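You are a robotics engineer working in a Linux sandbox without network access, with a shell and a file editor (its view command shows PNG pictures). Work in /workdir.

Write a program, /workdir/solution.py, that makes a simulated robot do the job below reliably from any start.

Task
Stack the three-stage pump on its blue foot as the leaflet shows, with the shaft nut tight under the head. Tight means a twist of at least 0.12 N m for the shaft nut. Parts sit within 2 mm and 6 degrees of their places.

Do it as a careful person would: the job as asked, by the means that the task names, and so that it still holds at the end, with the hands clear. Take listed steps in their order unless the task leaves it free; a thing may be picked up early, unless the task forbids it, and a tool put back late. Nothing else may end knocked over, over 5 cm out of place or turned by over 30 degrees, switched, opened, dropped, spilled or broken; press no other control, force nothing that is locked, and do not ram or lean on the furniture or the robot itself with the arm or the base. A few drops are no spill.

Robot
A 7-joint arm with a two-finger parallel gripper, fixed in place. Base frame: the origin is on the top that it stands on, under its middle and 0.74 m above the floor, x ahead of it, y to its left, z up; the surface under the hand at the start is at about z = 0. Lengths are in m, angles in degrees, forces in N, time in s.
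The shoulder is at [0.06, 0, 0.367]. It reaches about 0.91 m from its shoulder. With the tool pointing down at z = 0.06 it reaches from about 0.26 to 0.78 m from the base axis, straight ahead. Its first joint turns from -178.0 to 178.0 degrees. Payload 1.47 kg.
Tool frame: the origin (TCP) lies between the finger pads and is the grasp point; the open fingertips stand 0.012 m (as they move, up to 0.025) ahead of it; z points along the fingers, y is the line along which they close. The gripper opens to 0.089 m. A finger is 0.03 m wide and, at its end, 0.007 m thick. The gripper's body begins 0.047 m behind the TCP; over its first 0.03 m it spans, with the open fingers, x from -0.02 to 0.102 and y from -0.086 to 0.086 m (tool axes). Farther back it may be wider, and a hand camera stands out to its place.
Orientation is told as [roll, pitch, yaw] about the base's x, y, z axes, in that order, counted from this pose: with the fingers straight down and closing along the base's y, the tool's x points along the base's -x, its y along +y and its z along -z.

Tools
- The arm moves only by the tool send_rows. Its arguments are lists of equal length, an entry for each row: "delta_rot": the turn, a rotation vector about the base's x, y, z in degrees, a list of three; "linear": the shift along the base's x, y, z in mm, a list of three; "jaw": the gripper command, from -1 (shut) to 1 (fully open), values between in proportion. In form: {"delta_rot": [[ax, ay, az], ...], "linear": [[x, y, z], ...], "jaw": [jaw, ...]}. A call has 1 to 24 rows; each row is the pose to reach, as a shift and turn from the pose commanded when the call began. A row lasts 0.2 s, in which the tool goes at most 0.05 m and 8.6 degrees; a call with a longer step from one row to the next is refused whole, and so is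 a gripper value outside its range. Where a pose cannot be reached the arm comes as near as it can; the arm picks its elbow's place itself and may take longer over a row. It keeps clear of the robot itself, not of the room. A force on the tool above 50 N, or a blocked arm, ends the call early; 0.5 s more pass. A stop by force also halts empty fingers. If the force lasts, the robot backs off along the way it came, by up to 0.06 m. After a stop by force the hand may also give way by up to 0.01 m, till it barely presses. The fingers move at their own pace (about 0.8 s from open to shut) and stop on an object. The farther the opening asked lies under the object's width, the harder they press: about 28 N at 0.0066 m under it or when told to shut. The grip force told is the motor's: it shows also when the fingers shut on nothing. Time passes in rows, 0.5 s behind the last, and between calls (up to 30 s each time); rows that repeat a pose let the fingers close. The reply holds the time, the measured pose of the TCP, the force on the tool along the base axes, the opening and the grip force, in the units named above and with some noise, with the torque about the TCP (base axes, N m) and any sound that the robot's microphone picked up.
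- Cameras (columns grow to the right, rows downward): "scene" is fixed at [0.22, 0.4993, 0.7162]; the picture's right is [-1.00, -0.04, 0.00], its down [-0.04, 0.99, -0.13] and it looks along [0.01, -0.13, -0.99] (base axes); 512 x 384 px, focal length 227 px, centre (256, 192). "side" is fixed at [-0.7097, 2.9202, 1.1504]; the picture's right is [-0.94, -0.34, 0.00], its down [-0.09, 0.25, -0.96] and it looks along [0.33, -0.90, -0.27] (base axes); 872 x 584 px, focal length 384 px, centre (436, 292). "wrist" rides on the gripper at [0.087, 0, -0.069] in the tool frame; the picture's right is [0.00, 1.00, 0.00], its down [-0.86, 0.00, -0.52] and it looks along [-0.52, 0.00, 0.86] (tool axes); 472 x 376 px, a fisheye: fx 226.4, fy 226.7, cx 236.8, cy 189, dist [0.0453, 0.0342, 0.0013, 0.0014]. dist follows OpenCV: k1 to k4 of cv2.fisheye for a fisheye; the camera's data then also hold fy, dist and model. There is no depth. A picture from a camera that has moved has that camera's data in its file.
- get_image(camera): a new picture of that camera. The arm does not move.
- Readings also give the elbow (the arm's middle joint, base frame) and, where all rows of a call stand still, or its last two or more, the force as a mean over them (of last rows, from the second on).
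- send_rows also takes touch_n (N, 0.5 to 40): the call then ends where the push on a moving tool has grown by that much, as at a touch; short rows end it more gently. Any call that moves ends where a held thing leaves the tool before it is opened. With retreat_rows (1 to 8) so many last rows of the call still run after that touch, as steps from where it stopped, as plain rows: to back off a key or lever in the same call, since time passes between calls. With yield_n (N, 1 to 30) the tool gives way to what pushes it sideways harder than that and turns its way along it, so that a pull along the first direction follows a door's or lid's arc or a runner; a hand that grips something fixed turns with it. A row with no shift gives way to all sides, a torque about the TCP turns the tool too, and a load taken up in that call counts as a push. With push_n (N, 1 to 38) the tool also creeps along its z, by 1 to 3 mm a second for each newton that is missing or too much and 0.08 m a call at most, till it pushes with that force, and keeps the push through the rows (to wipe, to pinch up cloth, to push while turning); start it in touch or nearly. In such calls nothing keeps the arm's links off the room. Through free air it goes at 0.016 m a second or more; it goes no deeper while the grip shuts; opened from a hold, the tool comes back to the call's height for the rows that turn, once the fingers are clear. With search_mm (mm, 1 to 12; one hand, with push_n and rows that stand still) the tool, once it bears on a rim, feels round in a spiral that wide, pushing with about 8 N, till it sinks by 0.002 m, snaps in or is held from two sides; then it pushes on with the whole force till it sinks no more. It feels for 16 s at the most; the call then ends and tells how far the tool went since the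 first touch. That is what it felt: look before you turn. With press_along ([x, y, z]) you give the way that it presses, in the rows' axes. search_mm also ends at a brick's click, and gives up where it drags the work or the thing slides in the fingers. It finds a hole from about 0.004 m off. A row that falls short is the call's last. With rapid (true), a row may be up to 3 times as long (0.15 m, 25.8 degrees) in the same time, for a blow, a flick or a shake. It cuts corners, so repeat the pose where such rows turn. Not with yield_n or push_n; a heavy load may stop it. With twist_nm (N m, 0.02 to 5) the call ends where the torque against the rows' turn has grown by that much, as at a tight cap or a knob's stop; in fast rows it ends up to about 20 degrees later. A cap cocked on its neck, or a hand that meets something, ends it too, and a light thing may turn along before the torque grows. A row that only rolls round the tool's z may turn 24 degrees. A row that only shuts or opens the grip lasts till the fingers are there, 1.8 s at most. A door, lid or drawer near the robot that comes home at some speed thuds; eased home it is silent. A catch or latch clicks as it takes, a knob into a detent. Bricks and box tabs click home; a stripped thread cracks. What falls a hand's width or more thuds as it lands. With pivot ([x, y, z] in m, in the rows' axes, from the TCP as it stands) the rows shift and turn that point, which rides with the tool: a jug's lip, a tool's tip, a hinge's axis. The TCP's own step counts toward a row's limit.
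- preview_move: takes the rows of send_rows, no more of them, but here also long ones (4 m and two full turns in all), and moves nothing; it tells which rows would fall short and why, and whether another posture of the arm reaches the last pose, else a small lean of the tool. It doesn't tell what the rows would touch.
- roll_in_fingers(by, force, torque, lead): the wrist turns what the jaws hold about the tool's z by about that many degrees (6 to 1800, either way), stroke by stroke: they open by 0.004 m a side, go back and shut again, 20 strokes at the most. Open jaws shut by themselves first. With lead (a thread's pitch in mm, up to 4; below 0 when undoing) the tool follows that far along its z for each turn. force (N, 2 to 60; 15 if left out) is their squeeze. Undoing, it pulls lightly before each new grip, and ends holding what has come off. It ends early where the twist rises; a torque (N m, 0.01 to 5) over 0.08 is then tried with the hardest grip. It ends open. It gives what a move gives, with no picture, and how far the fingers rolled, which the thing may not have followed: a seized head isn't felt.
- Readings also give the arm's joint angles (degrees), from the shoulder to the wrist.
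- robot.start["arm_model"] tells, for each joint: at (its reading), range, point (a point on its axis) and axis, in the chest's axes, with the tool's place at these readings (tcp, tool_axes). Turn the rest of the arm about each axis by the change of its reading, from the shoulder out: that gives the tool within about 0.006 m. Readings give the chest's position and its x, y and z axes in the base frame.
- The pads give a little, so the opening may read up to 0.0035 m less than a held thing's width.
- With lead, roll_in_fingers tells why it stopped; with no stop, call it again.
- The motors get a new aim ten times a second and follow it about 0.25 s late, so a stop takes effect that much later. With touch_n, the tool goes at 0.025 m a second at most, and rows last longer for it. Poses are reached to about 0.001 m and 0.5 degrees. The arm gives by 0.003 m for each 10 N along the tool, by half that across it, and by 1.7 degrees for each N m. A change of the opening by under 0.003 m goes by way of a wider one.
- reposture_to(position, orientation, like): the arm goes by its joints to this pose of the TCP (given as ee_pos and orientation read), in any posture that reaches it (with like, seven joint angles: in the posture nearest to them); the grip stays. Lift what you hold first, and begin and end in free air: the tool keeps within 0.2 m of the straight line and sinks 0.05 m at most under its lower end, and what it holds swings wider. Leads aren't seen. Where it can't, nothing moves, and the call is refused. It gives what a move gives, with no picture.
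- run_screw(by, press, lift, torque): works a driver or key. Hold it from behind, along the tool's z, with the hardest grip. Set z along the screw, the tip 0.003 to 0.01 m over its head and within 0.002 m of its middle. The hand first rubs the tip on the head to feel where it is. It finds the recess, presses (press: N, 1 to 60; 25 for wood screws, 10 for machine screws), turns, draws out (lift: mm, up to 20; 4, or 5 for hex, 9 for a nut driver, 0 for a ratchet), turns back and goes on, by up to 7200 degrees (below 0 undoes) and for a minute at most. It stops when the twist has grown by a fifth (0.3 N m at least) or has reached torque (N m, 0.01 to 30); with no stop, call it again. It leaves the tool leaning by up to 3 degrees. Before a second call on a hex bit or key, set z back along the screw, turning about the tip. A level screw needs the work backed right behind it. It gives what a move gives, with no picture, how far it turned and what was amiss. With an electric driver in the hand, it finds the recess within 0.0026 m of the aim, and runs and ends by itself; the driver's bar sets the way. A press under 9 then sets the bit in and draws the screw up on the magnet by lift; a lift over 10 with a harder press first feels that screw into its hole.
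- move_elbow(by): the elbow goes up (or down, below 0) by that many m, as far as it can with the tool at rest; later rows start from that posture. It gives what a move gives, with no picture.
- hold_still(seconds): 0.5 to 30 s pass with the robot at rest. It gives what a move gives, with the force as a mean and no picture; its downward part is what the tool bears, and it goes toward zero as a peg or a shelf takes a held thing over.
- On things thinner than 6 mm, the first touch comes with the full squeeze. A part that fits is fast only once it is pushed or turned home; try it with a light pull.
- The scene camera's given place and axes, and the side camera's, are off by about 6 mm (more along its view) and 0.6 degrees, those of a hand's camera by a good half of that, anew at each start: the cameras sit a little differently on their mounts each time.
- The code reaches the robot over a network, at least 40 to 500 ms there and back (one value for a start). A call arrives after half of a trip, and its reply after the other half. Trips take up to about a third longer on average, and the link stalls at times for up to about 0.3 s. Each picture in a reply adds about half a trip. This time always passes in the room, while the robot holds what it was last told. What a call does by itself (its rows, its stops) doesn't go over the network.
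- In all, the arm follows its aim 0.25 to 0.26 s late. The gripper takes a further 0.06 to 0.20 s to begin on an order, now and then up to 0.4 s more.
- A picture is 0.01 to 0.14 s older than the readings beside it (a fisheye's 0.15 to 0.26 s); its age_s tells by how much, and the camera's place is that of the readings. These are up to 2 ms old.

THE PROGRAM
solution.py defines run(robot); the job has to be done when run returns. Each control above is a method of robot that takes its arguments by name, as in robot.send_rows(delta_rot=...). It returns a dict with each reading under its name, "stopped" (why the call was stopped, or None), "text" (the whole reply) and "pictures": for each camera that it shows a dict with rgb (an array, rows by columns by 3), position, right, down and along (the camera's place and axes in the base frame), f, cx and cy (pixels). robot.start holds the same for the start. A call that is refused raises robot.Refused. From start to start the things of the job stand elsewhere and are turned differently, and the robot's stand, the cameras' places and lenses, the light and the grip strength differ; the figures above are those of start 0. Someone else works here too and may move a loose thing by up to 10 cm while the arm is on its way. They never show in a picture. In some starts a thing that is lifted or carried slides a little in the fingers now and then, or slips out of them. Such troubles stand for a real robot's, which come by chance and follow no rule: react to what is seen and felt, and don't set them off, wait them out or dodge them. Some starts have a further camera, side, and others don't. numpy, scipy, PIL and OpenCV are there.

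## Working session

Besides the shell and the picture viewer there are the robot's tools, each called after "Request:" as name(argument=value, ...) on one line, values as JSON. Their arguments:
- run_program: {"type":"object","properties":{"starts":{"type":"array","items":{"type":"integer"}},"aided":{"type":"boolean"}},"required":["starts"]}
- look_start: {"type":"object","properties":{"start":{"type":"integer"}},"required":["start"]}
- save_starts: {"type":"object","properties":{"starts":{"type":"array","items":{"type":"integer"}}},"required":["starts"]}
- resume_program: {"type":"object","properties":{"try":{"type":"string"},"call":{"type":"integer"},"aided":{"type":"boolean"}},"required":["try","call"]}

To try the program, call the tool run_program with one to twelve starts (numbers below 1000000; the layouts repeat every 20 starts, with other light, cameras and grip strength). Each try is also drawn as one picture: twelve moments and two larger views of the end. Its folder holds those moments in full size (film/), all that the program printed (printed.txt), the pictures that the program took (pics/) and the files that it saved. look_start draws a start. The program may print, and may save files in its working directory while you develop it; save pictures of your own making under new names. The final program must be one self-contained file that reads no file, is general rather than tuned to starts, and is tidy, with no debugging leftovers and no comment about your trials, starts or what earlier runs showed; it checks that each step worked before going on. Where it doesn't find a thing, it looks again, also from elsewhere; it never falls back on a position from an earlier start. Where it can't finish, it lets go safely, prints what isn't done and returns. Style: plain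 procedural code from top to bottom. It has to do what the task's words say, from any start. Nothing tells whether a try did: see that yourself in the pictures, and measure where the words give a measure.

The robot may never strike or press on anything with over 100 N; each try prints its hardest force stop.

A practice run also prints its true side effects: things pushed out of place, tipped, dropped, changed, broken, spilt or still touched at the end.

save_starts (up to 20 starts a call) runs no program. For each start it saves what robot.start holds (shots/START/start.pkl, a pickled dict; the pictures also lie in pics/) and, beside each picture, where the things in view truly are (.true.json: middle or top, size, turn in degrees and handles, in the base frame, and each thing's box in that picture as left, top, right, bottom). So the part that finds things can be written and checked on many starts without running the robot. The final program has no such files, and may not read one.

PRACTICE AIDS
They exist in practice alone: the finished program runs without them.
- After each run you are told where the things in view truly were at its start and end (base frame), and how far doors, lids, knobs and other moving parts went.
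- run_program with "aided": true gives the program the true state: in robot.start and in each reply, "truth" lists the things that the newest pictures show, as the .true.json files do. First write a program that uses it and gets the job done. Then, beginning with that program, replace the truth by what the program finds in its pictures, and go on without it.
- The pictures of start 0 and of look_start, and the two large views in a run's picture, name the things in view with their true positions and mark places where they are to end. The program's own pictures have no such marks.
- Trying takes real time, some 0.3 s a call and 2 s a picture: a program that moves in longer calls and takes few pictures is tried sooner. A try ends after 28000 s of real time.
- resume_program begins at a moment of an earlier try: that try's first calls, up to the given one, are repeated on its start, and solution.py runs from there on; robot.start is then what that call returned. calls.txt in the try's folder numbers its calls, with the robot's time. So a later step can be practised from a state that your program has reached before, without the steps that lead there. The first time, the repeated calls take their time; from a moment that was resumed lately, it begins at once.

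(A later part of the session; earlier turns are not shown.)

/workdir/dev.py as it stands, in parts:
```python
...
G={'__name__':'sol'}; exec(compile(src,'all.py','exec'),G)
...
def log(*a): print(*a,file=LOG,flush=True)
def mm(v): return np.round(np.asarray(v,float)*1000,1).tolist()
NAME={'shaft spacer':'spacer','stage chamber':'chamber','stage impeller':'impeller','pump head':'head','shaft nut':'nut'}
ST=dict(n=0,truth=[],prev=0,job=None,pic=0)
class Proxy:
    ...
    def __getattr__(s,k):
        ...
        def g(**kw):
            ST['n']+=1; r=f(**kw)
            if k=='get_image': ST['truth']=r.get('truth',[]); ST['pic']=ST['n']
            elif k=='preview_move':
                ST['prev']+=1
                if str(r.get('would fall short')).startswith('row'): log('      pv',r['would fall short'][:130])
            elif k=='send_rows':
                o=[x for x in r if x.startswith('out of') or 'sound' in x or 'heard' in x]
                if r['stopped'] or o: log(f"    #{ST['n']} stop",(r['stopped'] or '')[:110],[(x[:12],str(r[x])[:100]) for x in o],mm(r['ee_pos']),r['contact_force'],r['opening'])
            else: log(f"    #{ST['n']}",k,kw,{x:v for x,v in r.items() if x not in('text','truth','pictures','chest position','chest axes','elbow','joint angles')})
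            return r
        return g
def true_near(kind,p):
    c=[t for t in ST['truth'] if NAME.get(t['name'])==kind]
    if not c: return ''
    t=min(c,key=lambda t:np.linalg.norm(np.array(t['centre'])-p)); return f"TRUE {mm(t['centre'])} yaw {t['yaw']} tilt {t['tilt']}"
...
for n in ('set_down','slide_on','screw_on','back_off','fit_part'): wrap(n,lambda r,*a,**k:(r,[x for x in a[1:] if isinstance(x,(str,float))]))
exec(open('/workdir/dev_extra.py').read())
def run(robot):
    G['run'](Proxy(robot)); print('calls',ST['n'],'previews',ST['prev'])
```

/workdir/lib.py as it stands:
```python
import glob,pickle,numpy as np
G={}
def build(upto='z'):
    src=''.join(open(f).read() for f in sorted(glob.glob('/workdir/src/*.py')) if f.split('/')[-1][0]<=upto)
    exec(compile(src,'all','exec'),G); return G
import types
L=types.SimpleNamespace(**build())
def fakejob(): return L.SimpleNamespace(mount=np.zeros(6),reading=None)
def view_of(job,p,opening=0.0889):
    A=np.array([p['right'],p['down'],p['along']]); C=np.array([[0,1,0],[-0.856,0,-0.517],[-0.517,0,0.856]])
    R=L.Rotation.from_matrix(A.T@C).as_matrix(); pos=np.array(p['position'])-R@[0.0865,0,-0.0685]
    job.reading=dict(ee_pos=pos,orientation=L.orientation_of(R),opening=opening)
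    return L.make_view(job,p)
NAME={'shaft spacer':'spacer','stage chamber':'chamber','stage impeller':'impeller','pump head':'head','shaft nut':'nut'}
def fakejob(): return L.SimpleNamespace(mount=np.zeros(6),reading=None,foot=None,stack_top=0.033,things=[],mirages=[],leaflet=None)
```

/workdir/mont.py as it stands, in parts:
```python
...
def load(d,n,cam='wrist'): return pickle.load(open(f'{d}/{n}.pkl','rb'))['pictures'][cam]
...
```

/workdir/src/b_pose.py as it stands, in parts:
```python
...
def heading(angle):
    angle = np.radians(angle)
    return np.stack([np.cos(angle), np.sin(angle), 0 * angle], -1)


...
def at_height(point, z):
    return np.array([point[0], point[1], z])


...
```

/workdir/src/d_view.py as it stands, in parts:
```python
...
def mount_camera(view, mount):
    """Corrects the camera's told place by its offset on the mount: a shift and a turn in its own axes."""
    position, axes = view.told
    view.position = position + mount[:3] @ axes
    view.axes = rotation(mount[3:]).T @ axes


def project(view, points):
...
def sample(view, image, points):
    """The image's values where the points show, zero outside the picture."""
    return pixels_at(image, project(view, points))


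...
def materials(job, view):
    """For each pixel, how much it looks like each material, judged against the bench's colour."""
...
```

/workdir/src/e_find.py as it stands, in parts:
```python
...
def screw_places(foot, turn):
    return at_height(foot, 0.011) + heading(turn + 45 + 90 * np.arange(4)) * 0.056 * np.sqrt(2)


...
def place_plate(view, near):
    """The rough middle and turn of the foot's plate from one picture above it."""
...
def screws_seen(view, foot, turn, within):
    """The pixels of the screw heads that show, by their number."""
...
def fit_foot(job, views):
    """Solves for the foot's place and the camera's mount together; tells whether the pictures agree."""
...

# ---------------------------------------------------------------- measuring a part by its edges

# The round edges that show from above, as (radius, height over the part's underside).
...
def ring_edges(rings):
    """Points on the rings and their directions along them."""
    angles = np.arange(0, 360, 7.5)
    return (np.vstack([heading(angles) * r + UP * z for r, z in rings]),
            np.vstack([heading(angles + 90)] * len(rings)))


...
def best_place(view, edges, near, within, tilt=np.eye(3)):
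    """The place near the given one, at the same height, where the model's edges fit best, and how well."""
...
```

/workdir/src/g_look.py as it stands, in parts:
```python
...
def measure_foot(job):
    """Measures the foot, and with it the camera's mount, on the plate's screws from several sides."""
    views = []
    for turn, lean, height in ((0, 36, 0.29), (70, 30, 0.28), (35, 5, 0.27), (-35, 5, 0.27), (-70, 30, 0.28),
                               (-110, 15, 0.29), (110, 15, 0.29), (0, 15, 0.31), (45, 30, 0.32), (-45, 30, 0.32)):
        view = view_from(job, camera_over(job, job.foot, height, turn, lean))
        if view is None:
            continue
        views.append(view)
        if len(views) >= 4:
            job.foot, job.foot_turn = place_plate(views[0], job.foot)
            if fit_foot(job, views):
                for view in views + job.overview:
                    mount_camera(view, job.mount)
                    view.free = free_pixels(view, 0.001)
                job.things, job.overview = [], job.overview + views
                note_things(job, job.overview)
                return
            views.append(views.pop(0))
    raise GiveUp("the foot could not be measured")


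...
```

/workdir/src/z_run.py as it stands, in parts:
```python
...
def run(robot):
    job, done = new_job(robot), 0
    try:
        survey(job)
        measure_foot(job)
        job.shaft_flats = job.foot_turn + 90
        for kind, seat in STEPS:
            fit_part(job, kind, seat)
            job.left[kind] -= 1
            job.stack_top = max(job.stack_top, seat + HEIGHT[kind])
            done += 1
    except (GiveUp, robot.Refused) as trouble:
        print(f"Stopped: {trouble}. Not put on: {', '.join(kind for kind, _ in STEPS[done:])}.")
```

View /workdir/tmp/m.png

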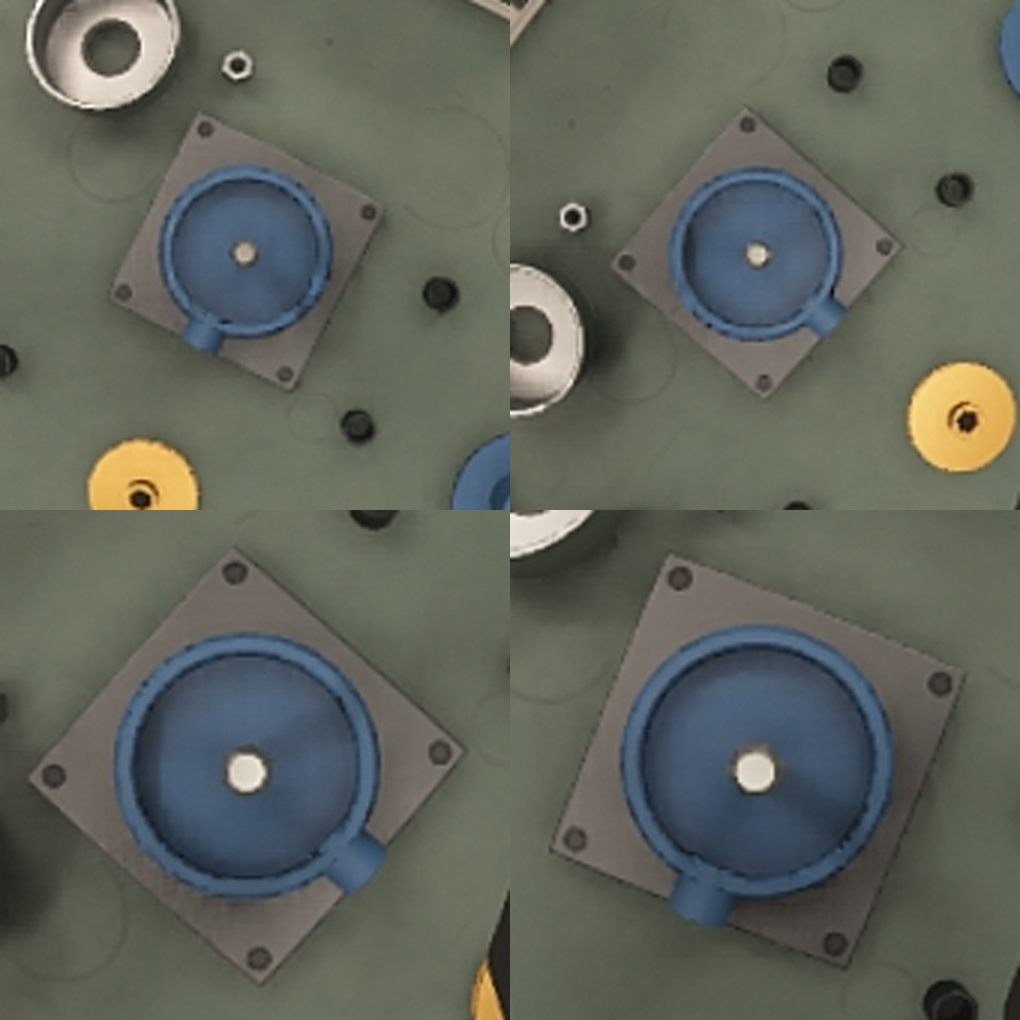

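```bash
cd /workdir && python3 - <<'E'
import re
s=open('src/e_find.py').read()
s=s.replace('''# ---------------------------------------------------------------- measuring a part by its edges
''','''def port_direction(job, views):
    """The side of the plate to which the foot's port points."""
    sides = job.foot_turn + 90 * np.arange(4)
    points = at_height(job.foot, 0.026) + heading(sides)[:, None] * np.linspace(0.055, 0.062, 5)[:, None]
    return sides[sum(sample(view, materials(job, view)["blue"] * view.free, points).sum(1) for view in views).argmax()]


# ---------------------------------------------------------------- measuring a part by its edges
''')
open('src/e_find.py','w').write(s)
s=open('src/g_look.py').read()
s=s.replace('''                job.things, job.overview = [], job.overview + views
''','''                job.shaft_flats = port_direction(job, views) + 30
                job.things, job.overview = [], job.overview + views
''')
open('src/g_look.py','w').write(s)
s=open('src/z_run.py').read()
s=s.replace("        job.shaft_flats = job.foot_turn + 90\n","")
open('src/z_run.py','w').write(s)

s=open('dev.py').read()
s=s.replace("""            if k=='get_image': ST['truth']=r.get('truth',[]); ST['pic']=ST['n']
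""","""            if k=='get_image':
                ST['truth']=r.get('truth',[]); ST['pic']=ST['n']; stack_log()
""")
s=s.replace("def true_near(","""def stack_log():
    j=ST['job']
    if j is None or j.foot is None: return
    for t in ST['truth']:
        if t['name'] in NAME and np.hypot(*(np.array(t['centre'][:2])-j.foot[:2]))<0.03 and t['centre'][2]<0.148:
            e=(NAME[t['name']],tuple(t['centre']),t['tilt'])
            if e not in ST['seen']: ST['seen'].add(e); log('   STACK',e[0],mm(np.array(t['centre'])-j.foot),'tilt',t['tilt'],'yaw',t['yaw'])
def snap(j,name):
    r=j.robot; j.robot=None; ov=j.overview
    for v in ov: v.materials=None
    pickle.dump((j,ST['n']),open(f'snap_{name}.pkl','wb')); j.robot=r; log(f"SNAP {name} call {ST['n']}")
def true_near(""")
s=s.replace("job=None,pic=0)","job=None,pic=0,seen=set())")
s=s.replace("exec(open('/workdir/dev_extra.py').read())","""_nj=G['new_job']
def nj(r): ST['job']=_nj(r); return ST['job']
G['new_job']=nj
SNAP=[]
_fp=G['fit_part']
def fp(j,kind,seat,*a,**k):
    i=G['STEPS'].index((kind,seat))
    if i in SNAP: snap(j,i)
    return _fp(j,kind,seat,*a,**k)
G['fit_part']=fp
def load_job(robot,path):
    j,n=pickle.load(open(path,'rb')); j.robot=Proxy(robot); j.reading=robot.start; ST['job']=j; ST['n']=n; return j
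RUN=None
exec(open('/workdir/dev_extra.py').read())""")
s=s.replace("    G['run'](Proxy(robot)); print","    (RUN(robot) if RUN else G['run'](Proxy(robot))); print")
open('dev.py','w').write(s)
open('dev_extra.py','w').write("SNAP=[1,2,9,10]\n")
E
cat solution.py
```

```text
exec(open('/workdir/dev.py').read())
```

Request:
run_program(starts=[109], aided=true)

```text
start 109: the program ran to its end; ended at 607 s after 349 calls; force stops 0; side effects: none; picture: runs/013_start109/film.png
truly, at the start (base frame, m): shaft spacer middle [0.549, 0.264, 0.008], turned -108.0 degrees; stage chamber middle [0.301, 0.407, 0.019], turned 6.0 degrees; stage impeller middle [0.446, 0.16, 0.008], turned -33.0 degrees; shaft spacer middle [0.556, 0.363, 0.008], turned 119.0 degrees; stage chamber middle [0.142, 0.381, 0.019], turned 97.0 degrees; stage impeller middle [0.648, 0.506, 0.008], turned -132.0 degrees; shaft spacer middle [0.325, 0.196, 0.008], turned -65.0 degrees; stage chamber middle [0.195, 0.26, 0.019], turned 0.0 degrees; stage impeller middle [0.754, 0.401, 0.008], turned 98.0 degrees; pump head middle [0.67, 0.269, 0.019], turned 52.0 degrees; shaft nut middle [0.379, 0.43, 0.008], turned -106.0 degrees; leaflet middle [0.341, 0.628, 0.133], turned 5.0 degrees
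truly, at the end (base frame, m): stage chamber middle [0.435, 0.33, 0.047], turned -15.0 degrees; stage impeller middle [0.435, 0.33, 0.047], turned 0.0 degrees; stage chamber middle [0.435, 0.331, 0.079], turned 59.0 degrees; stage impeller middle [0.435, 0.33, 0.079], turned -120.0 degrees; stage chamber middle [0.435, 0.331, 0.111], turned -36.0 degrees; stage impeller middle [0.435, 0.33, 0.111], turned 120.0 degrees; pump head middle [0.435, 0.331, 0.143], turned 70.0 degrees; shaft nut middle [0.435, 0.33, 0.126], turned -128.0 degrees; leaflet middle [0.341, 0.628, 0.133], turned 5.0 degrees
time_s: 490.9
ee_pos: [0.4349, 0.3304, 0.1506]
orientation: [-0.5, -0.2, 71.1]
contact_force: [-0.1, 0.1, -1.1]
mean force: [0.07, 0.26, 0.09]
moment: [-0.04, 0.0, -0.01]
opening: 0.0262
grasp_force: 0.1
joint angles: [38.5, 20.8, 3.0, 122.0, -2.4, 36.8, 152.1]
elbow: [0.1781, 0.0964, 0.6237]
chest position: [-0.0001, -0.0, 0.3671]
chest axes: [[1.0, 0.0, 0.0], [0.0, 1.0, 0.0], [0.0, 0.0, 1.0]]
fingers rolled: 1050.0
strokes: 7
time_s: 559.4
ee_pos: [0.4346, 0.3298, 0.1464]
orientation: [-0.7, 0.1, 30.5]
contact_force: [0.6, 0.0, 0.1]
mean force: [-0.01, 0.07, 0.0]
moment: [0.02, 0.02, 0.01]
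opening: 0.0262
grasp_force: 0.1
joint angles: [75.7, 26.2, -35.1, 120.7, 22.2, 39.9, 175.6]
elbow: [0.1286, 0.1522, 0.6111]
chest position: [-0.0001, -0.0, 0.3671]
chest axes: [[1.0, 0.0, 0.0], [0.0, 1.0, 0.0], [0.0, 0.0, 1.0]]
fingers rolled: 1120.0
strokes: 7
time_s: 578.5
ee_pos: [0.4349, 0.33, 0.1465]
orientation: [0.6, 0.3, -157.6]
contact_force: [-0.5, 0.3, 0.1]
mean force: [0.0, 0.14, 0.06]
moment: [0.01, -0.02, 0.03]
opening: 0.0262
grasp_force: 0.1
joint angles: [43.8, 21.4, -2.3, 121.8, 0.3, 36.8, 19.1]
elbow: [0.1729, 0.1047, 0.6202]
chest position: [-0.0001, -0.0, 0.3671]
chest axes: [[1.0, 0.0, 0.0], [0.0, 1.0, 0.0], [0.0, 0.0, 1.0]]
fingers rolled: 2.0
strokes: 2
stopped: the twist at the wrist rose to the torque asked for
calls 349 previews 51
```

```bash
cd /workdir && cut -c1-230 runs/013_start109/log.txt | sed 's/np.float64//g; s/the force on the tool changed by as much as was asked; the commanded pose now lies on the ro\?/TOUCH/' | tail -n +24
```

```text
#77 t116 plan_grip [0.0s] ('impeller', [444.5, 160.3], 'r', (0.42), 'turn', 0, (40, 0), 12)
   STACK chamber [1.1, -0.4, 50.0] tilt 4 yaw -15.0
#80 t120 inspect [0.1s] (True, [444.9, 159.2], (26.7), 'TRUE [446.0, 160.0, 8.0] yaw -33.0 tilt 0', [-47.3, 38.6, 56.3, 148.4, -157.7, 32.4, 125.7])
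#87 t129 pick [0.6s] off [-18.2, 0.0, 32.5] centre [444.1, 158.6, 59.5] tiltvec [0.5, 0.4] flats 26.7 w 0.0223
#88 t129 plan_placing [0.0s] (14, 9)
#90 t131 check_held [0.1s] (True, 'off [-18.8, -0.1, 32.9] centre [436.6, 329.2, 154.1] tiltvec [-0.2, -0.5] flats 59.8 w 0.0223', 'TRUE [437.0, 331.0, 155.0] yaw 0.0 tilt 0')
    #94 stop stopped in row 23: TOUCH [] [430.3, 323.5, 75.5] [0.7, 0.9, 0.7] 0.0223
#94 t139 lower [0.0s] (38.2, 'for', 39.0, 'xy', [-0.9, -0.4], [-20.8, 48.8, 49.2, 127.8, -157.0, 15.7, 107.6])
#96 t145 slide_on [0.1s] (True, [0.039, (55.691640729216104)])
#96 t145 fit_part [0.7s] (None, ['impeller', 0.039])
#97 t145 plan_grip [0.0s] ('spacer', [324.4, 196.2], 'r', (0.33), 'turn', 0, (40, 0), 8)
   STACK chamber [0.1, 0.6, 47.0] tilt 0 yaw -14.0
   STACK impeller [0.1, 0.6, 47.0] tilt 0 yaw 0.0
#100 t149 inspect [0.1s] (True, [323.8, 195.9], None, 'TRUE [325.0, 196.0, 8.0] yaw -65.0 tilt 0', [-50.1, 34.0, 64.6, 164.6, -166.7, 36.9, 130.3])
#107 t158 pick [0.6s] off [-15.2, 0.0, 28.6] centre [324.3, 196.8, 57.8] tiltvec [-0.0, -0.3] flats 0.4 w 0.0204
#108 t158 plan_placing [0.0s] (0, 8)
#110 t160 check_held [0.0s] (True, 'off [-14.5, 0.3, 27.5] centre [434.3, 329.3, 154.4] tiltvec [0.9, 0.4] flats 4.9 w 0.0204', 'TRUE [435.0, 330.0, 153.0] yaw -60.0 tilt 0')
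    #114 stop stopped in row 24: TOUCH [] [429.8, 325.1, 86.3] [-0.1, -0.6, 0.5] 0.0204
#114 t168 lower [0.0s] (56.0, 'for', 55.0, 'xy', [0.4, 0.0], [-19.2, 44.0, 51.9, 134.0, -148.4, 28.4, 116.7])
#116 t174 slide_on [0.1s] (True, [0.055, (41.300320185506465)])
#116 t174 fit_part [0.7s] (None, ['spacer', 0.055])
#117 t174 plan_grip [0.0s] ('chamber', [143.4, 376.1], 'r', (0.39), 'turn', 0, (40, -1), 13)
#120 t178 inspect [0.2s] (True, [141.5, 379.5], None, 'TRUE [142.0, 381.0, 19.0] yaw 97.0 tilt 0', [1.3, 36.9, 68.2, 157.3, -150.1, 38.2, 123.9])
#126 t187 pick [0.7s] off [-24.6, 42.8, 40.0] centre [140.9, 378.7, 70.2] tiltvec [0.2, 0.7] flats 59.9 w 0.0066
#127 t187 plan_placing [0.0s] (0, 13)
#129 t190 check_held [0.1s] (True, 'off [-25.9, 42.8, 38.5] centre [434.2, 326.1, 165.3] tiltvec [-1.0, 0.3] flats 23.8 w 0.0066', 'TRUE [435.0, 327.0, 166.0] yaw 59.0 tilt 1')
    #133 stop stopped in row 22: TOUCH [] [402.6, 358.8, 106.6] [-0.4, -0.5, 1.3] 0.0066
#133 t198 lower [0.0s] (60.0, 'for', 60.0, 'xy', [-0.9, 0.6], [-18.4, 43.6, 57.8, 135.6, -138.3, 31.6, 112.0])
#135 t202 slide_on [0.1s] (True, [0.06, (41.300320185506465)])
#135 t202 fit_part [0.8s] (None, ['chamber', 0.06])
#136 t202 plan_grip [0.0s] ('impeller', [648.4, 499.5], 'r', (0.77), 'turn', 0, (40, 0), 11)
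   STACK chamber [0.1, 1.6, 79.0] tilt 0 yaw 58.0
#139 t206 inspect [0.1s] (True, [647.2, 504.6], (48.4), 'TRUE [648.0, 506.0, 8.0] yaw -132.0 tilt 0', [8.8, 75.5, 43.9, 71.6, -97.4, 21.8, 57.1])
#146 t215 pick [0.4s] off [-18.7, 0.0, 32.7] centre [645.8, 503.9, 57.2] tiltvec [0.2, 0.1] flats 48.8 w 0.0215
#147 t215 plan_placing [0.0s] (10, 11)
#149 t218 check_held [0.0s] (True, 'off [-20.0, 0.6, 33.5] centre [435.1, 328.6, 153.7] tiltvec [-0.1, 0.3] flats 59.4 w 0.0215', 'TRUE [436.0, 330.0, 155.0] yaw -120.0 tilt 1')
    #153 stop stopped in row 19: TOUCH [] [430.0, 324.3, 108.2] [-1.1, -1.1, 1.1] 0.0215
#153 t225 lower [0.0s] (69.7, 'for', 71.0, 'xy', [-0.6, -0.5], [-31.7, 51.0, 59.6, 133.5, -142.1, 22.2, 92.4])
#155 t230 slide_on [0.1s] (True, [0.07100000000000001, (51.427933360677585)])
#155 t230 fit_part [0.5s] (None, ['impeller', 0.07100000000000001])
#156 t230 plan_grip [0.2s] ('spacer', [557.0, 362.1], 'r', (0.61), 'turn', 15, (20, 0), 7)
   STACK impeller [0.1, 0.6, 79.0] tilt 0 yaw -120.0
#159 t233 inspect [0.1s] (True, [557.7, 365.0], None, 'TRUE [556.0, 363.0, 8.0] yaw 119.0 tilt 0', [-7.7, 55.1, 43.7, 105.4, -68.6, 24.9, 27.1])
#166 t242 pick [0.6s] off [-7.6, 0.0, 31.0] centre [558.0, 364.7, 57.6] tiltvec [-0.5, 0.1] flats 0.0 w 0.0208
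#167 t242 plan_placing [0.0s] (0, 7)
#169 t244 check_held [0.0s] (True, 'off [-11.0, 0.4, 30.0] centre [430.1, 326.4, 153.3] tiltvec [2.1, 1.7] flats 49.9 w 0.0208', 'TRUE [431.0, 327.0, 153.0] yaw 108.0 tilt 0')
    #173 stop stopped in row 15: TOUCH [] [434.1, 329.3, 118.5] [-0.6, -0.7, -0.8] 0.0208
#173 t251 lower [0.0s] (86.5, 'for', 87.0, 'xy', [0.6, 0.5], [-9.6, 31.9, 43.2, 131.4, -85.4, 14.9, 65.3])
#175 t255 slide_on [0.1s] (True, [0.087, (41.300320185506465)])
#175 t255 fit_part [0.6s] (None, ['spacer', 0.087])
      pv row 11, 12 (row 11: the arm would meet the robot's body; short by 0.024 m and 0.0 degrees; another posture of the arm reaches the 
      pv row 11, 12 (row 11: the arm would meet the robot's body; short by 0.024 m and 0.0 degrees; another posture of the arm reaches the 
      pv row 9, 10, 11, 12, 13, 14, 15, 16, 17 (row 9: the arm would meet the robot's body; short by 0.028 m and 5.0 degrees; another postu
      pv row 10, 11, 12, 13, 14, 15, 16, 17 (row 10: the arm would meet the robot's body; short by 0.031 m and 0.0 degrees; another posture
      pv row 16 (row 16: the arm would meet the robot's body; short by 0.021 m and 0.0 degrees; another posture of the arm reaches the last
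      pv row 7, 8, 9, 10, 11, 12 (row 7: the arm would meet the robot's body; short by 0.004 m and 1.0 degrees; another posture of the arm 
      pv row 11, 12 (row 11: the arm would meet the robot's body; short by 0.036 m and 0.0 degrees; another posture of the arm reaches the 
#183 t255 plan_grip [0.1s] ('chamber', [167.9, 254.4], 'r', (0.28), 'turn', 30, (40, 1), 9)
   STACK spacer [0.1, 0.6, 95.0] tilt 0 yaw 110.0
#186 t259 inspect [0.2s] (False, [167.9, 254.4], None, 'TRUE [195.0, 260.0, 19.0] yaw 0.0 tilt 0', [-47.6, 51.2, 56.1, 154.6, -154.3, 2.1, 55.5])
#186 t259 pick [0.7s] None
      pv row 5, 10 (row 5: the arm would meet the robot's body; short by 0.003 m and 4.0 degrees; another posture of the arm reaches the la
      pv row 7, 12 (row 7: the arm would meet the robot's body; short by 0.01 m and 1.0 degrees; another posture of the arm reaches the las
      pv row 17, 22 (row 17: the arm would meet the robot's body; short by 0.008 m and 0.0 degrees; another posture of the arm reaches the 
      pv row 4, 5, 6, 7, 12 (row 4: the arm would meet the robot's body; short by 0.002 m and 3.0 degrees; another posture of the arm reach
      pv row 6, 7, 12 (row 6: the arm would meet the robot's body; short by 0.006 m and 8.0 degrees; another posture of the arm reaches the
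#192 t259 plan_grip [0.1s] ('chamber', [196.8, 259.5], 'r', (0.29), 'turn', 15, (40, 1), 3)
#195 t262 inspect [0.2s] (True, [194.5, 259.4], None, 'TRUE [195.0, 260.0, 19.0] yaw 0.0 tilt 0', [-62.8, 57.7, 60.6, 162.9, -154.7, 18.2, 61.3])
#202 t272 pick [0.6s] off [-24.4, -42.8, 39.6] centre [195.7, 258.4, 69.3] tiltvec [0.3, -0.6] flats 59.5 w 0.0072
      pv row 2, 3, 4, 5 (row 2: the arm would meet the robot's body; short by 0.033 m and 0.0 degrees; another posture of the arm reaches t
      pv row 2, 3, 4, 5 (row 2: the arm would meet the robot's body; short by 0.033 m and 0.0 degrees; another posture of the arm reaches t
#205 t272 plan_placing [0.1s] (0, 11)
#207 t275 check_held [0.1s] (True, 'off [-24.5, -42.5, 39.2] centre [434.0, 329.5, 165.4] tiltvec [0.1, -0.7] flats 24.2 w 0.0072', 'TRUE [435.0, 330.0, 166.0] yaw -36.0 tilt 2')
#210 t280 lower [0.0s] (92.2, 'for', 92.0, 'xy', [-0.0, -0.3], [-42.9, 52.2, 68.8, 137.6, -131.0, 30.4, 85.4])
#212 t285 slide_on [0.1s] (True, [0.092, (41.300320185506465)])
#212 t285 fit_part [1.4s] (None, ['chamber', 0.092])
#213 t285 plan_grip [0.0s] ('impeller', [751.8, 399.0], 'r', (0.8), 'turn', 0, (40, 0), 14)
   STACK chamber [0.1, 0.6, 79.0] tilt 0 yaw 59.0
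   STACK chamber [1.1, 0.6, 111.0] tilt 0 yaw -36.0
#216 t290 inspect [0.1s] (True, [753.0, 400.1], (36.9), 'TRUE [754.0, 401.0, 8.0] yaw 98.0 tilt 0', [-1.4, 84.2, 54.4, 62.4, -97.8, 28.4, 46.8])
#222 t298 pick [0.4s] off [-19.1, 0.0, 33.2] centre [752.2, 399.2, 55.1] tiltvec [0.1, 0.3] flats 36.8 w 0.0
#223 t298 plan_placing [0.0s] (12, 13)
    #224 stop stopped in row 1: the held thing left the tool; the commanded pose is now the measured one [] [747.2, 396.8, 87.1] [0.1, 0.3, 1.6] 0.0
#246 t327 look_again [2.8s] [('hea', 0.669, 0.267, 38.0), ('imp', 0.756, 0.398, 4.9), ('nut', 0.377, 0.431, 21.0), ('nut', 0.49, 0.387, 0.5), ('nut', 0.149, 0.522, 0.7), ('spa', 0.105, 0.133, 0.5), ('spa', 0.116, 0.045, 0.5), ('sp
#247 t327 plan_grip [0.0s] ('impeller', [755.8, 398.1], 'r', (0.8), 'turn', 0, (40, 0), 45)
#251 t341 inspect [0.1s] (True, [754.6, 398.9], (37.9), 'TRUE [755.0, 400.0, 8.0] yaw 98.0 tilt 0', [-6.2, 93.7, 71.6, 62.9, -113.2, 38.4, 43.9])
#258 t350 pick [0.4s] off [-17.8, 0.0, 33.5] centre [756.5, 399.7, 57.3] tiltvec [0.0, 0.1] flats 37.4 w 0.0215
#259 t350 plan_placing [0.0s] (11, 13)
#261 t354 check_held [0.1s] (True, 'off [-19.0, -0.3, 32.6] centre [434.2, 329.3, 155.0] tiltvec [1.5, 2.1] flats 59.6 w 0.0215', 'TRUE [436.0, 330.0, 152.0] yaw 122.0 tilt 1')
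    #265 stop stopped in row 11: TOUCH [] [429.0, 322.4, 142.7] [-1.3, -0.5, 0.1] 0.0215
#265 t360 lower [0.0s] (105.9, 'for', 103.0, 'xy', [-1.0, -0.2], [-50.6, 76.1, 74.2, 141.3, -133.2, 39.9, 61.6])
#267 t362 check_held [0.0s] (True, 'off [-18.2, -0.7, 32.5] centre [433.5, 329.7, 155.5] tiltvec [0.4, -0.1] flats 59.9 w 0.0215', 'TRUE [435.0, 330.0, 152.0] yaw 122.0 tilt 0')
    #270 stop stopped in row 11: TOUCH [] [429.1, 322.3, 142.6] [-1.0, -0.2, 1.9] 0.0215
#270 t366 lower [0.0s] (106.5, 'for', 103.0, 'xy', [-0.8, 0.5], [-50.6, 75.9, 74.1, 141.5, -134.1, 40.0, 62.6])
#272 t368 check_held [0.0s] (True, 'off [-18.0, -0.9, 31.9] centre [433.3, 329.8, 154.9] tiltvec [0.4, -0.2] flats 59.7 w 0.0215', 'TRUE [435.0, 330.0, 151.0] yaw 122.0 tilt 0')
    #276 stop stopped in row 9: TOUCH [] [428.9, 322.4, 142.8] [-1.7, -0.4, 1.6] 0.0215
#276 t373 lower [0.0s] (107.3, 'for', 103.0, 'xy', [-1.1, 0.5], [-50.5, 75.5, 74.1, 141.4, -134.3, 39.7, 62.6])
#277 t376 slide_on [0.2s] (False, [0.10300000000000001, (51.988120936198484)])
    #280 stop stopped in row 14: TOUCH [] [480.0, 167.7, 39.5] [0.3, 0.8, -0.6] 0.0215
#280 t382 lower [0.0s] (4.0, 'for', 0.0, 'xy', [52.3, -156.2], [-70.0, 84.7, 58.2, 139.7, -156.8, 38.9, 68.2])
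#282 t386 set_down [0.3s] (None, [])
#283 t386 plan_grip [0.0s] ('impeller', [486.5, 172.3], 'r', (0.46), 'turn', 0, (40, 0), 2)
#286 t389 inspect [0.1s] (True, [487.7, 171.8], (43.0), 'TRUE [489.0, 173.0, 8.0] yaw 104.0 tilt 0', [-69.0, 81.4, 66.9, 146.5, -146.5, 53.5, 76.9])
#293 t398 pick [0.5s] off [-18.2, 0.0, 33.4] centre [487.0, 171.0, 58.4] tiltvec [0.1, -0.4] flats 43.0 w 0.0221
#294 t398 plan_placing [0.0s] (-3, 8)
#296 t400 check_held [0.0s] (True, 'off [-18.5, 0.1, 33.2] centre [434.0, 329.0, 152.0] tiltvec [1.3, -0.4] flats 59.8 w 0.0221', 'TRUE [435.0, 330.0, 152.0] yaw 121.0 tilt 0')
    #300 stop stopped in row 12: TOUCH [] [428.0, 325.0, 140.6] [-0.5, -0.2, 1.1] 0.0221
#300 t405 lower [0.0s] (103.3, 'for', 103.0, 'xy', [-0.3, -0.4], [-46.2, 77.6, 78.3, 143.9, -133.7, 57.7, 75.6])
#302 t409 slide_on [0.1s] (True, [0.10300000000000001, (38.749778565805016)])
#302 t409 fit_part [4.8s] (None, ['impeller', 0.10300000000000001])
SNAP 9 call 302
#303 t409 plan_grip [0.0s] ('nut', [377.5, 431.0], 'r', (0.54), 'turn', 0, (0, 0), 11)
   STACK impeller [0.1, 0.6, 111.0] tilt 0 yaw 121.0
#306 t413 inspect [0.1s] (True, [378.6, 429.9], (13.5), 'TRUE [379.0, 430.0, 8.0] yaw -106.0 tilt 0', [-6.8, 80.0, 76.3, 106.3, -84.1, 74.1, 43.7])
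#306 t413 pick [0.4s] None
#307 t413 plan_grip [0.0s] ('nut', [378.6, 429.9], 'r', (0.54), 'turn', -10, (0, 0), 2)
#310 t415 inspect [0.0s] (True, [378.8, 429.9], (13.6), 'TRUE [379.0, 430.0, 8.0] yaw -106.0 tilt 0', [-6.1, 79.2, 75.7, 105.8, -83.1, 73.8, 53.8])
#317 t424 pick [0.4s] off [-0.3, 0.0, 27.8] centre [378.9, 428.9, 57.7] tiltvec [0.0, 0.4] flats 14.2 w 0.0167
#318 t424 plan_placing [0.0s] (0, 7)
    #324 stop stopped in row 4: TOUCH [] [435.1, 330.1, 155.4] [0.0, -0.5, -0.9] 0.0167
#324 t431 lower [0.0s] (127.6, 'for', 129.0, 'xy', [0.1, 0.7], [-27.2, 73.5, 86.0, 115.6, -76.7, 79.1, 45.1])
    #325 roll_in_fingers {'by': 1800, 'lead': 1.5, 'torque': 0.2} {'stopped': None, 'time_s': 490.9, 'ee_pos': [0.4349, 0.3304, 0.1506], 'orientation': [-0.5, -0.2, 71.1], 'contact_force': [-0.1, 0.1, -1.1], 'mean force': [0.07, 0
    #326 roll_in_fingers {'by': 1800, 'lead': 1.5, 'torque': 0.2} {'stopped': None, 'time_s': 559.4, 'ee_pos': [0.4346, 0.3298, 0.1464], 'orientation': [-0.7, 0.1, 30.5], 'contact_force': [0.6, 0.0, 0.1], 'mean force': [-0.01, 0.0
    #327 roll_in_fingers {'by': 1800, 'lead': 1.5, 'torque': 0.2} {'stopped': 'the twist at the wrist rose to the torque asked for', 'time_s': 578.5, 'ee_pos': [0.4349, 0.33, 0.1465], 'orientation': [0.6, 0.3, -157.6], 'contact_fo
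#329 t582 screw_on [0.1s] (True, [0.119, (41.300320185506465)])
#329 t582 fit_part [0.9s] (None, ['nut', 0.119])
SNAP 10 call 329
#330 t582 plan_grip [0.0s] ('head', [663.6, 266.2], 'r', (0.66), 'turn', 0, (40, 0), 12)
   STACK nut [0.1, 0.6, 126.0] tilt 0 yaw -128.0
#333 t586 inspect [0.1s] (True, [668.9, 268.5], None, 'TRUE [670.0, 269.0, 19.0] yaw 52.0 tilt 0', [25.2, 45.7, -2.5, 114.8, -4.8, -20.4, 5.5])
#340 t596 pick [0.5s] off [-22.0, 0.0, 36.6] centre [667.6, 267.9, 69.0] tiltvec [-0.2, 0.2] flats 0.4 w 0.0398
#341 t596 plan_placing [0.0s] (0, 11)
#343 t599 check_held [0.0s] (True, 'off [-22.6, 0.5, 36.9] centre [439.7, 327.6, 166.1] tiltvec [0.4, 1.1] flats 17.2 w 0.0398', 'TRUE [440.0, 329.0, 166.0] yaw 69.0 tilt 0')
    #347 stop stopped in row 7: TOUCH [] [428.5, 325.0, 167.5] [-0.1, 0.9, -4.4] 0.0398
#347 t604 lower [0.0s] (124.8, 'for', 124.0, 'xy', [-0.9, 0.5], [40.9, 18.2, 0.0, 152.8, -1.2, -32.3, 1.2])
#349 t607 slide_on [0.1s] (True, [0.124, (41.300320185506465)])
#349 t607 fit_part [0.5s] (None, ['head', 0.124])
```

View /workdir/runs/013_start109/film.png

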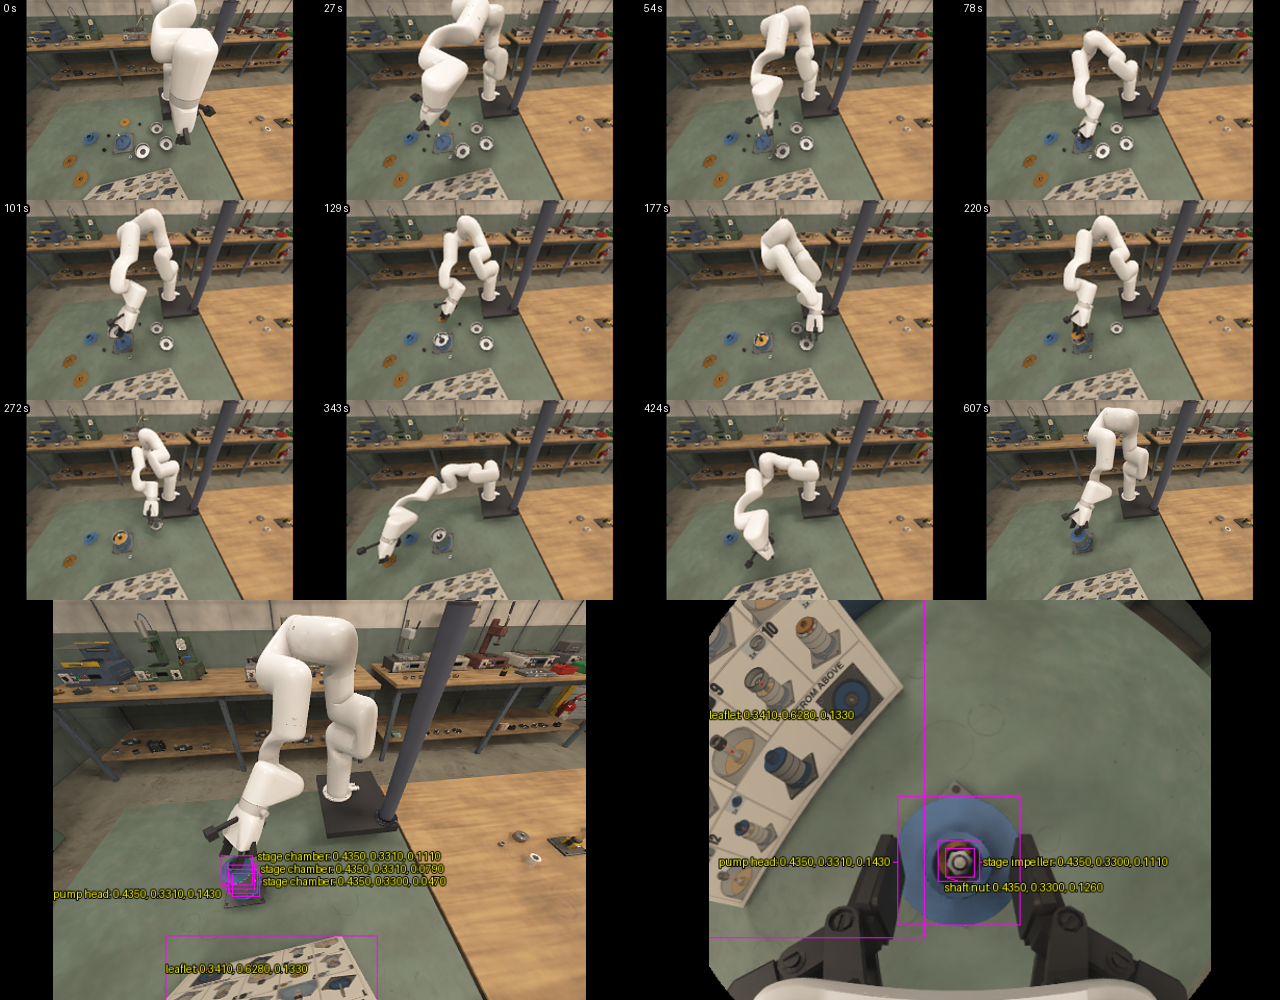

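```bash
cd /workdir && head -23 runs/013_start109/log.txt | cut -c1-200 | sed 's/np.float64//g; s/the force on the tool changed by as much as was asked; the commanded pose now lies on the ro\?/TOUCH/' | grep -v plan_; cat >> lib.py <<'E'
import json,cv2
def pic(run,n):
    p=json.load(open(f'/workdir/runs/{run}/pics/{n:03d}_wrist.json')); p['rgb']=cv2.imread(f'/workdir/runs/{run}/pics/{n:03d}_wrist.png')[:,:,::-1]; return p
def picnums(run): return sorted(int(f.split('/')[-1].split('_')[0]) for f in glob.glob(f'/workdir/runs/{run}/pics/*_wrist.png'))
E
cat > t_cal2.py <<'E'
from lib import *
from scipy.optimize import least_squares
np.set_printoptions(precision=2,suppress=True,linewidth=150)
for run in ('012_start109','013_start109'):
    ns=[n for n in picnums(run) if 18<n<=38]; print(run,ns,[round(pic(run,n)['position'][2],2) for n in ns])
    j=fakejob(); V=[view_of(j,pic(run,n)) for n in ns]
    close=[v for v in V if v.position[2]<0.35]; far=[v for v in V if v.position[2]>0.35]
    j.foot,j.foot_turn=L.place_plate(close[0],np.array([0.435,0.333,0])); print(L.fit_foot(j,close),j.foot*1000,j.mount*[1e3,1e3,1e3,1,1,1])
    for v in V: L.mount_camera(v,j.mount)
    for r in (0.004,0.0045,0.005):
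        print(r,[(np.round((L.best_place(v,L.ring_edges([(r,0.132)]),j.foot,0.004)[0]-j.foot)[:2]*1000,1).tolist(),round(float(L.best_place(v,L.ring_edges([(r,0.132)]),j.foot,0.004)[1]),2)) for v in V])
    S=[(v,L.screws_seen(v,j.foot,j.foot_turn,0.003),L.project(v,L.best_place(v,L.ring_edges([(0.0047,0.132)]),j.foot,0.004)[0]+[0,0,0.132])) for v in V]
    for name,use,tipw,free in (('close',close,0,0),('close+tip',close,1,0),('all',V,0,0),('all+tip',V,1,0),('all+tip+geom',V,1,1)):
        def misses(x):
            out=[x[3:9]/[30,30,30,3,3,3],x[9:]*(0.01 if free else 100)]
            P=L.screw_places(x[:2]/1000,x[2]); P=P+[0,0,x[9]/1000]; P[:,:2]+=(P[:,:2]-x[:2]/1000)*x[10]/56
            for v,seen,tip in S:
                if not any(v is u for u in use): continue
                L.mount_camera(v,x[3:9]*[1e-3,1e-3,1e-3,1,1,1])
                out+=[L.project(v,P[k])-px for k,px in seen.items()]+[tipw*(L.project(v,np.r_[x[:2]/1000,0.132])-tip)]
            return np.concatenate(out)
        r=least_squares(misses,np.r_[j.foot[:2]*1000,j.foot_turn,np.zeros(8)],loss='soft_l1',f_scale=0.3)
        print(name,r.x,'rms',np.sqrt(np.mean(r.fun[8:]**2)).round(2))
E
python3 t_cal2.py
```

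```text
#24 t35 survey [4.5s] ([432.7, 333.2, 0.0], [0.048, -0.865, 0.5, 0.458])
#36 t48 measure_foot [6.1s] ([434.9, 329.4, 0.0], (-0.27), [1.9, 0.63, 6.32, -0.04, 0.46, 0.45], [('imp', 0.445, 0.16, 9.9), ('cha', 0.296, 0.408, 12.0), ('hea', 0.667, 0.267, 9.0), ('imp', 
#40 t58 inspect [0.1s] (True, [547.9, 263.5], None, 'TRUE [549.0, 264.0, 8.0] yaw -108.0 tilt 0', [-23.8, 49.2, 46.7, 122.3, -142.3, 25.1, 110.6])
#47 t67 pick [0.5s] off [-15.1, 0.0, 29.0] centre [546.4, 264.3, 57.6] tiltvec [-0.4, 0.5] flats 0.1 w 0.0208
#50 t69 check_held [0.1s] (True, 'off [-14.8, 0.2, 27.5] centre [435.6, 328.2, 155.4] tiltvec [0.9, 0.9] flats 12.8 w 0.0208', 'TRUE [437.0, 329.0, 154.0] yaw -95.0 tilt 0')
    #54 stop stopped in row 23: TOUCH [] [429.1, 323.7, 54.4] [-0.8, 0.6, 0.9] 0.0208
#54 t78 lower [0.0s] (23.9, 'for', 23.0, 'xy', [-0.6, -0.9], [-20.3, 52.2, 50.9, 132.8, -153.6, 32.6, 115.6])
#56 t84 slide_on [0.1s] (True, [0.023, (41.300320185506465)])
#56 t84 fit_part [0.6s] (None, ['spacer', 0.023])
SNAP 1 call 56
   STACK spacer [0.1, -0.4, 31.0] tilt 0 yaw -95.0
#60 t88 inspect [0.2s] (True, [300.4, 405.5], None, 'TRUE [301.0, 407.0, 19.0] yaw 6.0 tilt 0', [-4.5, 43.3, 60.6, 141.7, -141.9, 34.8, 114.0])
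#67 t99 pick [0.6s] off [-25.1, 42.8, 39.9] centre [299.6, 403.2, 68.0] tiltvec [0.4, 0.6] flats 59.9 w 0.0071
#70 t101 check_held [0.1s] (True, 'off [-25.8, 42.5, 38.7] centre [432.4, 327.7, 164.3] tiltvec [-1.7, 0.7] flats 41.0 w 0.0071', 'TRUE [434.0, 329.0, 165.0] yaw -15.0 tilt 2')
    #74 stop stopped in row 24: TOUCH [] [402.9, 357.6, 74.9] [0.5, -1.4, 0.2] 0.0071
#74 t109 lower [0.0s] (27.9, 'for', 28.0, 'xy', [-0.6, 0.6], [-16.4, 49.5, 54.2, 134.0, -145.0, 34.0, 114.2])
#76 t116 slide_on [0.1s] (True, [0.028, (41.300320185506465)])
#76 t116 fit_part [0.7s] (None, ['chamber', 0.028])
SNAP 2 call 76
012_start109 [22, 26, 29, 33, 36] [0.43, 0.43, 0.43, 0.29, 0.28]
False [434.47 330.02   0.  ] [ 2.83 -0.52  5.45 -0.2   0.16 -0.  ]
0.004 [([0.5, 0.7], 1.36), ([-0.8, 0.1], 1.15), ([0.0, 0.4], 1.13), ([0.5, -1.0], 1.41), ([1.1, 0.6], 1.47)]
0.0045 [([0.4, 0.7], 1.3), ([-0.9, 0.2], 1.05), ([-0.1, 0.5], 1.04), ([0.4, -0.9], 1.25), ([1.0, 0.7], 1.27)]
0.005 [([0.5, 0.8], 1.15), ([-0.9, 0.4], 0.9), ([-0.2, 0.6], 0.88), ([1.1, -0.5], 0.84), ([1.4, 1.2], 0.88)]
close [434.52 329.95   0.03   2.28  -0.63   5.44  -0.23   0.28  -0.     0.     0.  ] rms 0.03
close+tip [434.36 330.31  -0.48   0.45  -0.59   5.41  -0.17   0.64   0.5    0.     0.  ] rms 0.14
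all [434.44 330.02  -0.27   0.59  -1.35   5.39  -0.37   0.63   0.3    0.     0.  ] rms 0.12
all+tip [434.38 330.15  -0.42   0.63  -0.94   5.51  -0.3    0.61   0.45  -0.    -0.  ] rms 0.2
all+tip+geom [434.4  330.17  -0.42   0.63  -0.74   6.77  -0.26   0.61   0.45  -0.15  -0.23] rms 0.19
013_start109 [22, 25, 29, 33, 36] [0.43, 0.43, 0.43, 0.29, 0.28]
False [435.28 329.4    0.  ] [ 3.61 -1.08  5.74 -0.31  0.14  0.03]
0.004 [([-0.4, 1.0], 1.49), ([-0.8, 0.4], 1.0), ([0.7, 0.7], 1.28), ([0.3, -0.8], 1.43), ([0.8, 1.1], 1.44)]
0.0045 [([-0.5, 1.0], 1.4), ([-1.1, 0.6], 0.9), ([0.7, 0.8], 1.2), ([0.3, -0.7], 1.28), ([0.8, 1.3], 1.3)]
0.005 [([-0.5, 0.9], 1.21), ([-1.5, 0.7], 0.8), ([0.5, 1.0], 1.03), ([-0.1, -0.4], 0.85), ([0.9, 1.7], 0.9)]
close [435.25 329.43   0.23   4.08  -0.8    5.66  -0.26   0.05   0.04   0.     0.  ] rms 0.1
close+tip [434.99 329.91  -0.4    1.38  -0.59   5.61  -0.15   0.56   0.64   0.     0.  ] rms 0.27
all [435.09 329.73  -0.51   1.54  -2.12   5.57  -0.49   0.56   0.67   0.    -0.  ] rms 0.25
all+tip [434.88 329.91  -0.58   1.23  -1.38   5.68  -0.36   0.58   0.72  -0.    -0.  ] rms 0.35
all+tip+geom [434.92 329.94  -0.56   1.26  -0.98   7.86  -0.28   0.58   0.7   -0.03  -0.43] rms 0.34
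```

```bash
cd /workdir && head -45 runs/013_start109/calls.txt | cut -c1-100; wc -l runs/013_start109/calls.txt; ls runs/013_start109/pics/*wrist.png | xargs -n1 basename | cut -c1-3 | tr '\n' ' '
```

```text
1 4.5 s send_rows
2 4.6 s get_image
3 6.8 s send_rows
4 6.9 s get_image
5 9.1 s send_rows
6 9.2 s get_image
7 11.6 s send_rows
8 11.6 s get_image
9 14.1 s send_rows
10 14.2 s get_image
11 16.4 s send_rows
12 16.5 s get_image
13 18.9 s send_rows
14 19.1 s get_image
15 20.2 s preview_move
16 23.8 s send_rows
17 27.2 s send_rows
18 27.2 s get_image
19 27.4 s preview_move
20 32.1 s send_rows
21 32.2 s get_image
22 32.4 s preview_move
23 35.1 s send_rows
24 35.2 s get_image
25 38.5 s preview_move
26 40.2 s send_rows
27 40.3 s get_image
28 40.4 s preview_move
29 43.0 s send_rows
30 43.1 s get_image
31 43.2 s preview_move
32 45.0 s send_rows
33 45.1 s get_image
34 45.2 s preview_move
35 47.8 s send_rows
36 47.8 s get_image
37 53.8 s preview_move
38 56.9 s send_rows
39 57.9 s send_rows
40 58.0 s get_image
41 59.3 s send_rows
42 60.0 s send_rows
43 62.6 s send_rows
44 63.5 s send_rows
45 64.3 s send_rows
349 runs/013_start109/calls.txt
000 002 005 007 009 012 014 016 022 025 029 033 036 040 043 048 061 073 086 098 110 122 133 145 155 166 177 189 200 218 227 240 250 263 265 267 269 271 273 275 277 280 282 287 298 305 310 325 335 346 350 376 387 
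```

```bash
cd /workdir && sed -i 's/if 18<n<=38/if 18<n<=45/; s/for r in (0.004,0.0045,0.005)/for r in (0.004,)/; s/0.0047,0.132/0.004,0.132/' t_cal2.py && python3 t_cal2.py
```

```text
012_start109 [22, 26, 29, 33, 36, 40, 43] [0.43, 0.43, 0.43, 0.29, 0.28, 0.27, 0.27]
True [435.23 329.94   0.  ] [2.58 1.24 5.58 0.15 0.35 0.11]
0.004 [([-0.6, 0.1], 1.35), ([-0.9, 0.6], 1.14), ([-0.2, -0.1], 1.13), ([-0.7, -1.6], 1.41), ([0.8, -0.1], 1.47), ([0.8, -0.8], 1.39), ([-0.8, -0.4], 1.52)]
close [435.22 329.96  -0.15   2.15   1.33   5.53   0.17   0.43   0.16  -0.    -0.  ] rms 0.24
close+tip [435.11 330.09  -0.18   1.11  -0.17   5.37  -0.12   0.62   0.23  -0.    -0.  ] rms 0.37
all [434.8  330.    -0.22   1.15  -0.6    5.43  -0.25   0.58   0.25  -0.    -0.  ] rms 0.26
all+tip [434.81 330.07  -0.23   0.91  -0.4    5.64  -0.2    0.61   0.27  -0.    -0.  ] rms 0.34
all+tip+geom [434.76 330.1   -0.21   0.86  -0.73   6.21  -0.24   0.62   0.26  -1.5    0.09] rms 0.32
013_start109 [22, 25, 29, 33, 36, 40, 43] [0.43, 0.43, 0.43, 0.29, 0.28, 0.27, 0.27]
True [434.89 329.41   0.  ] [ 2.19  0.64  6.38 -0.02  0.4   0.42]
0.004 [([-0.4, 1.1], 1.48), ([-0.2, 0.2], 1.0), ([1.0, 0.3], 1.28), ([-0.6, -0.8], 1.43), ([0.9, -0.1], 1.44), ([-0.1, 0.6], 1.36), ([-0.5, -0.3], 1.54)]
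close [434.88 329.42  -0.29   1.62   0.44   6.31  -0.07   0.51   0.47  -0.    -0.  ] rms 0.23
close+tip [434.76 329.55  -0.33   1.54  -0.29   6.46  -0.19   0.5    0.5   -0.    -0.  ] rms 0.41
all [434.9  329.57  -0.32   0.89  -0.68   6.05  -0.28   0.67   0.49  -0.    -0.  ] rms 0.28
all+tip [434.88 329.7   -0.34   1.17  -0.56   6.32  -0.24   0.61   0.48  -0.    -0.  ] rms 0.41
all+tip+geom [434.76 329.78  -0.34   1.03  -0.84   7.16  -0.26   0.62   0.5   -0.97  -0.15] rms 0.36
```

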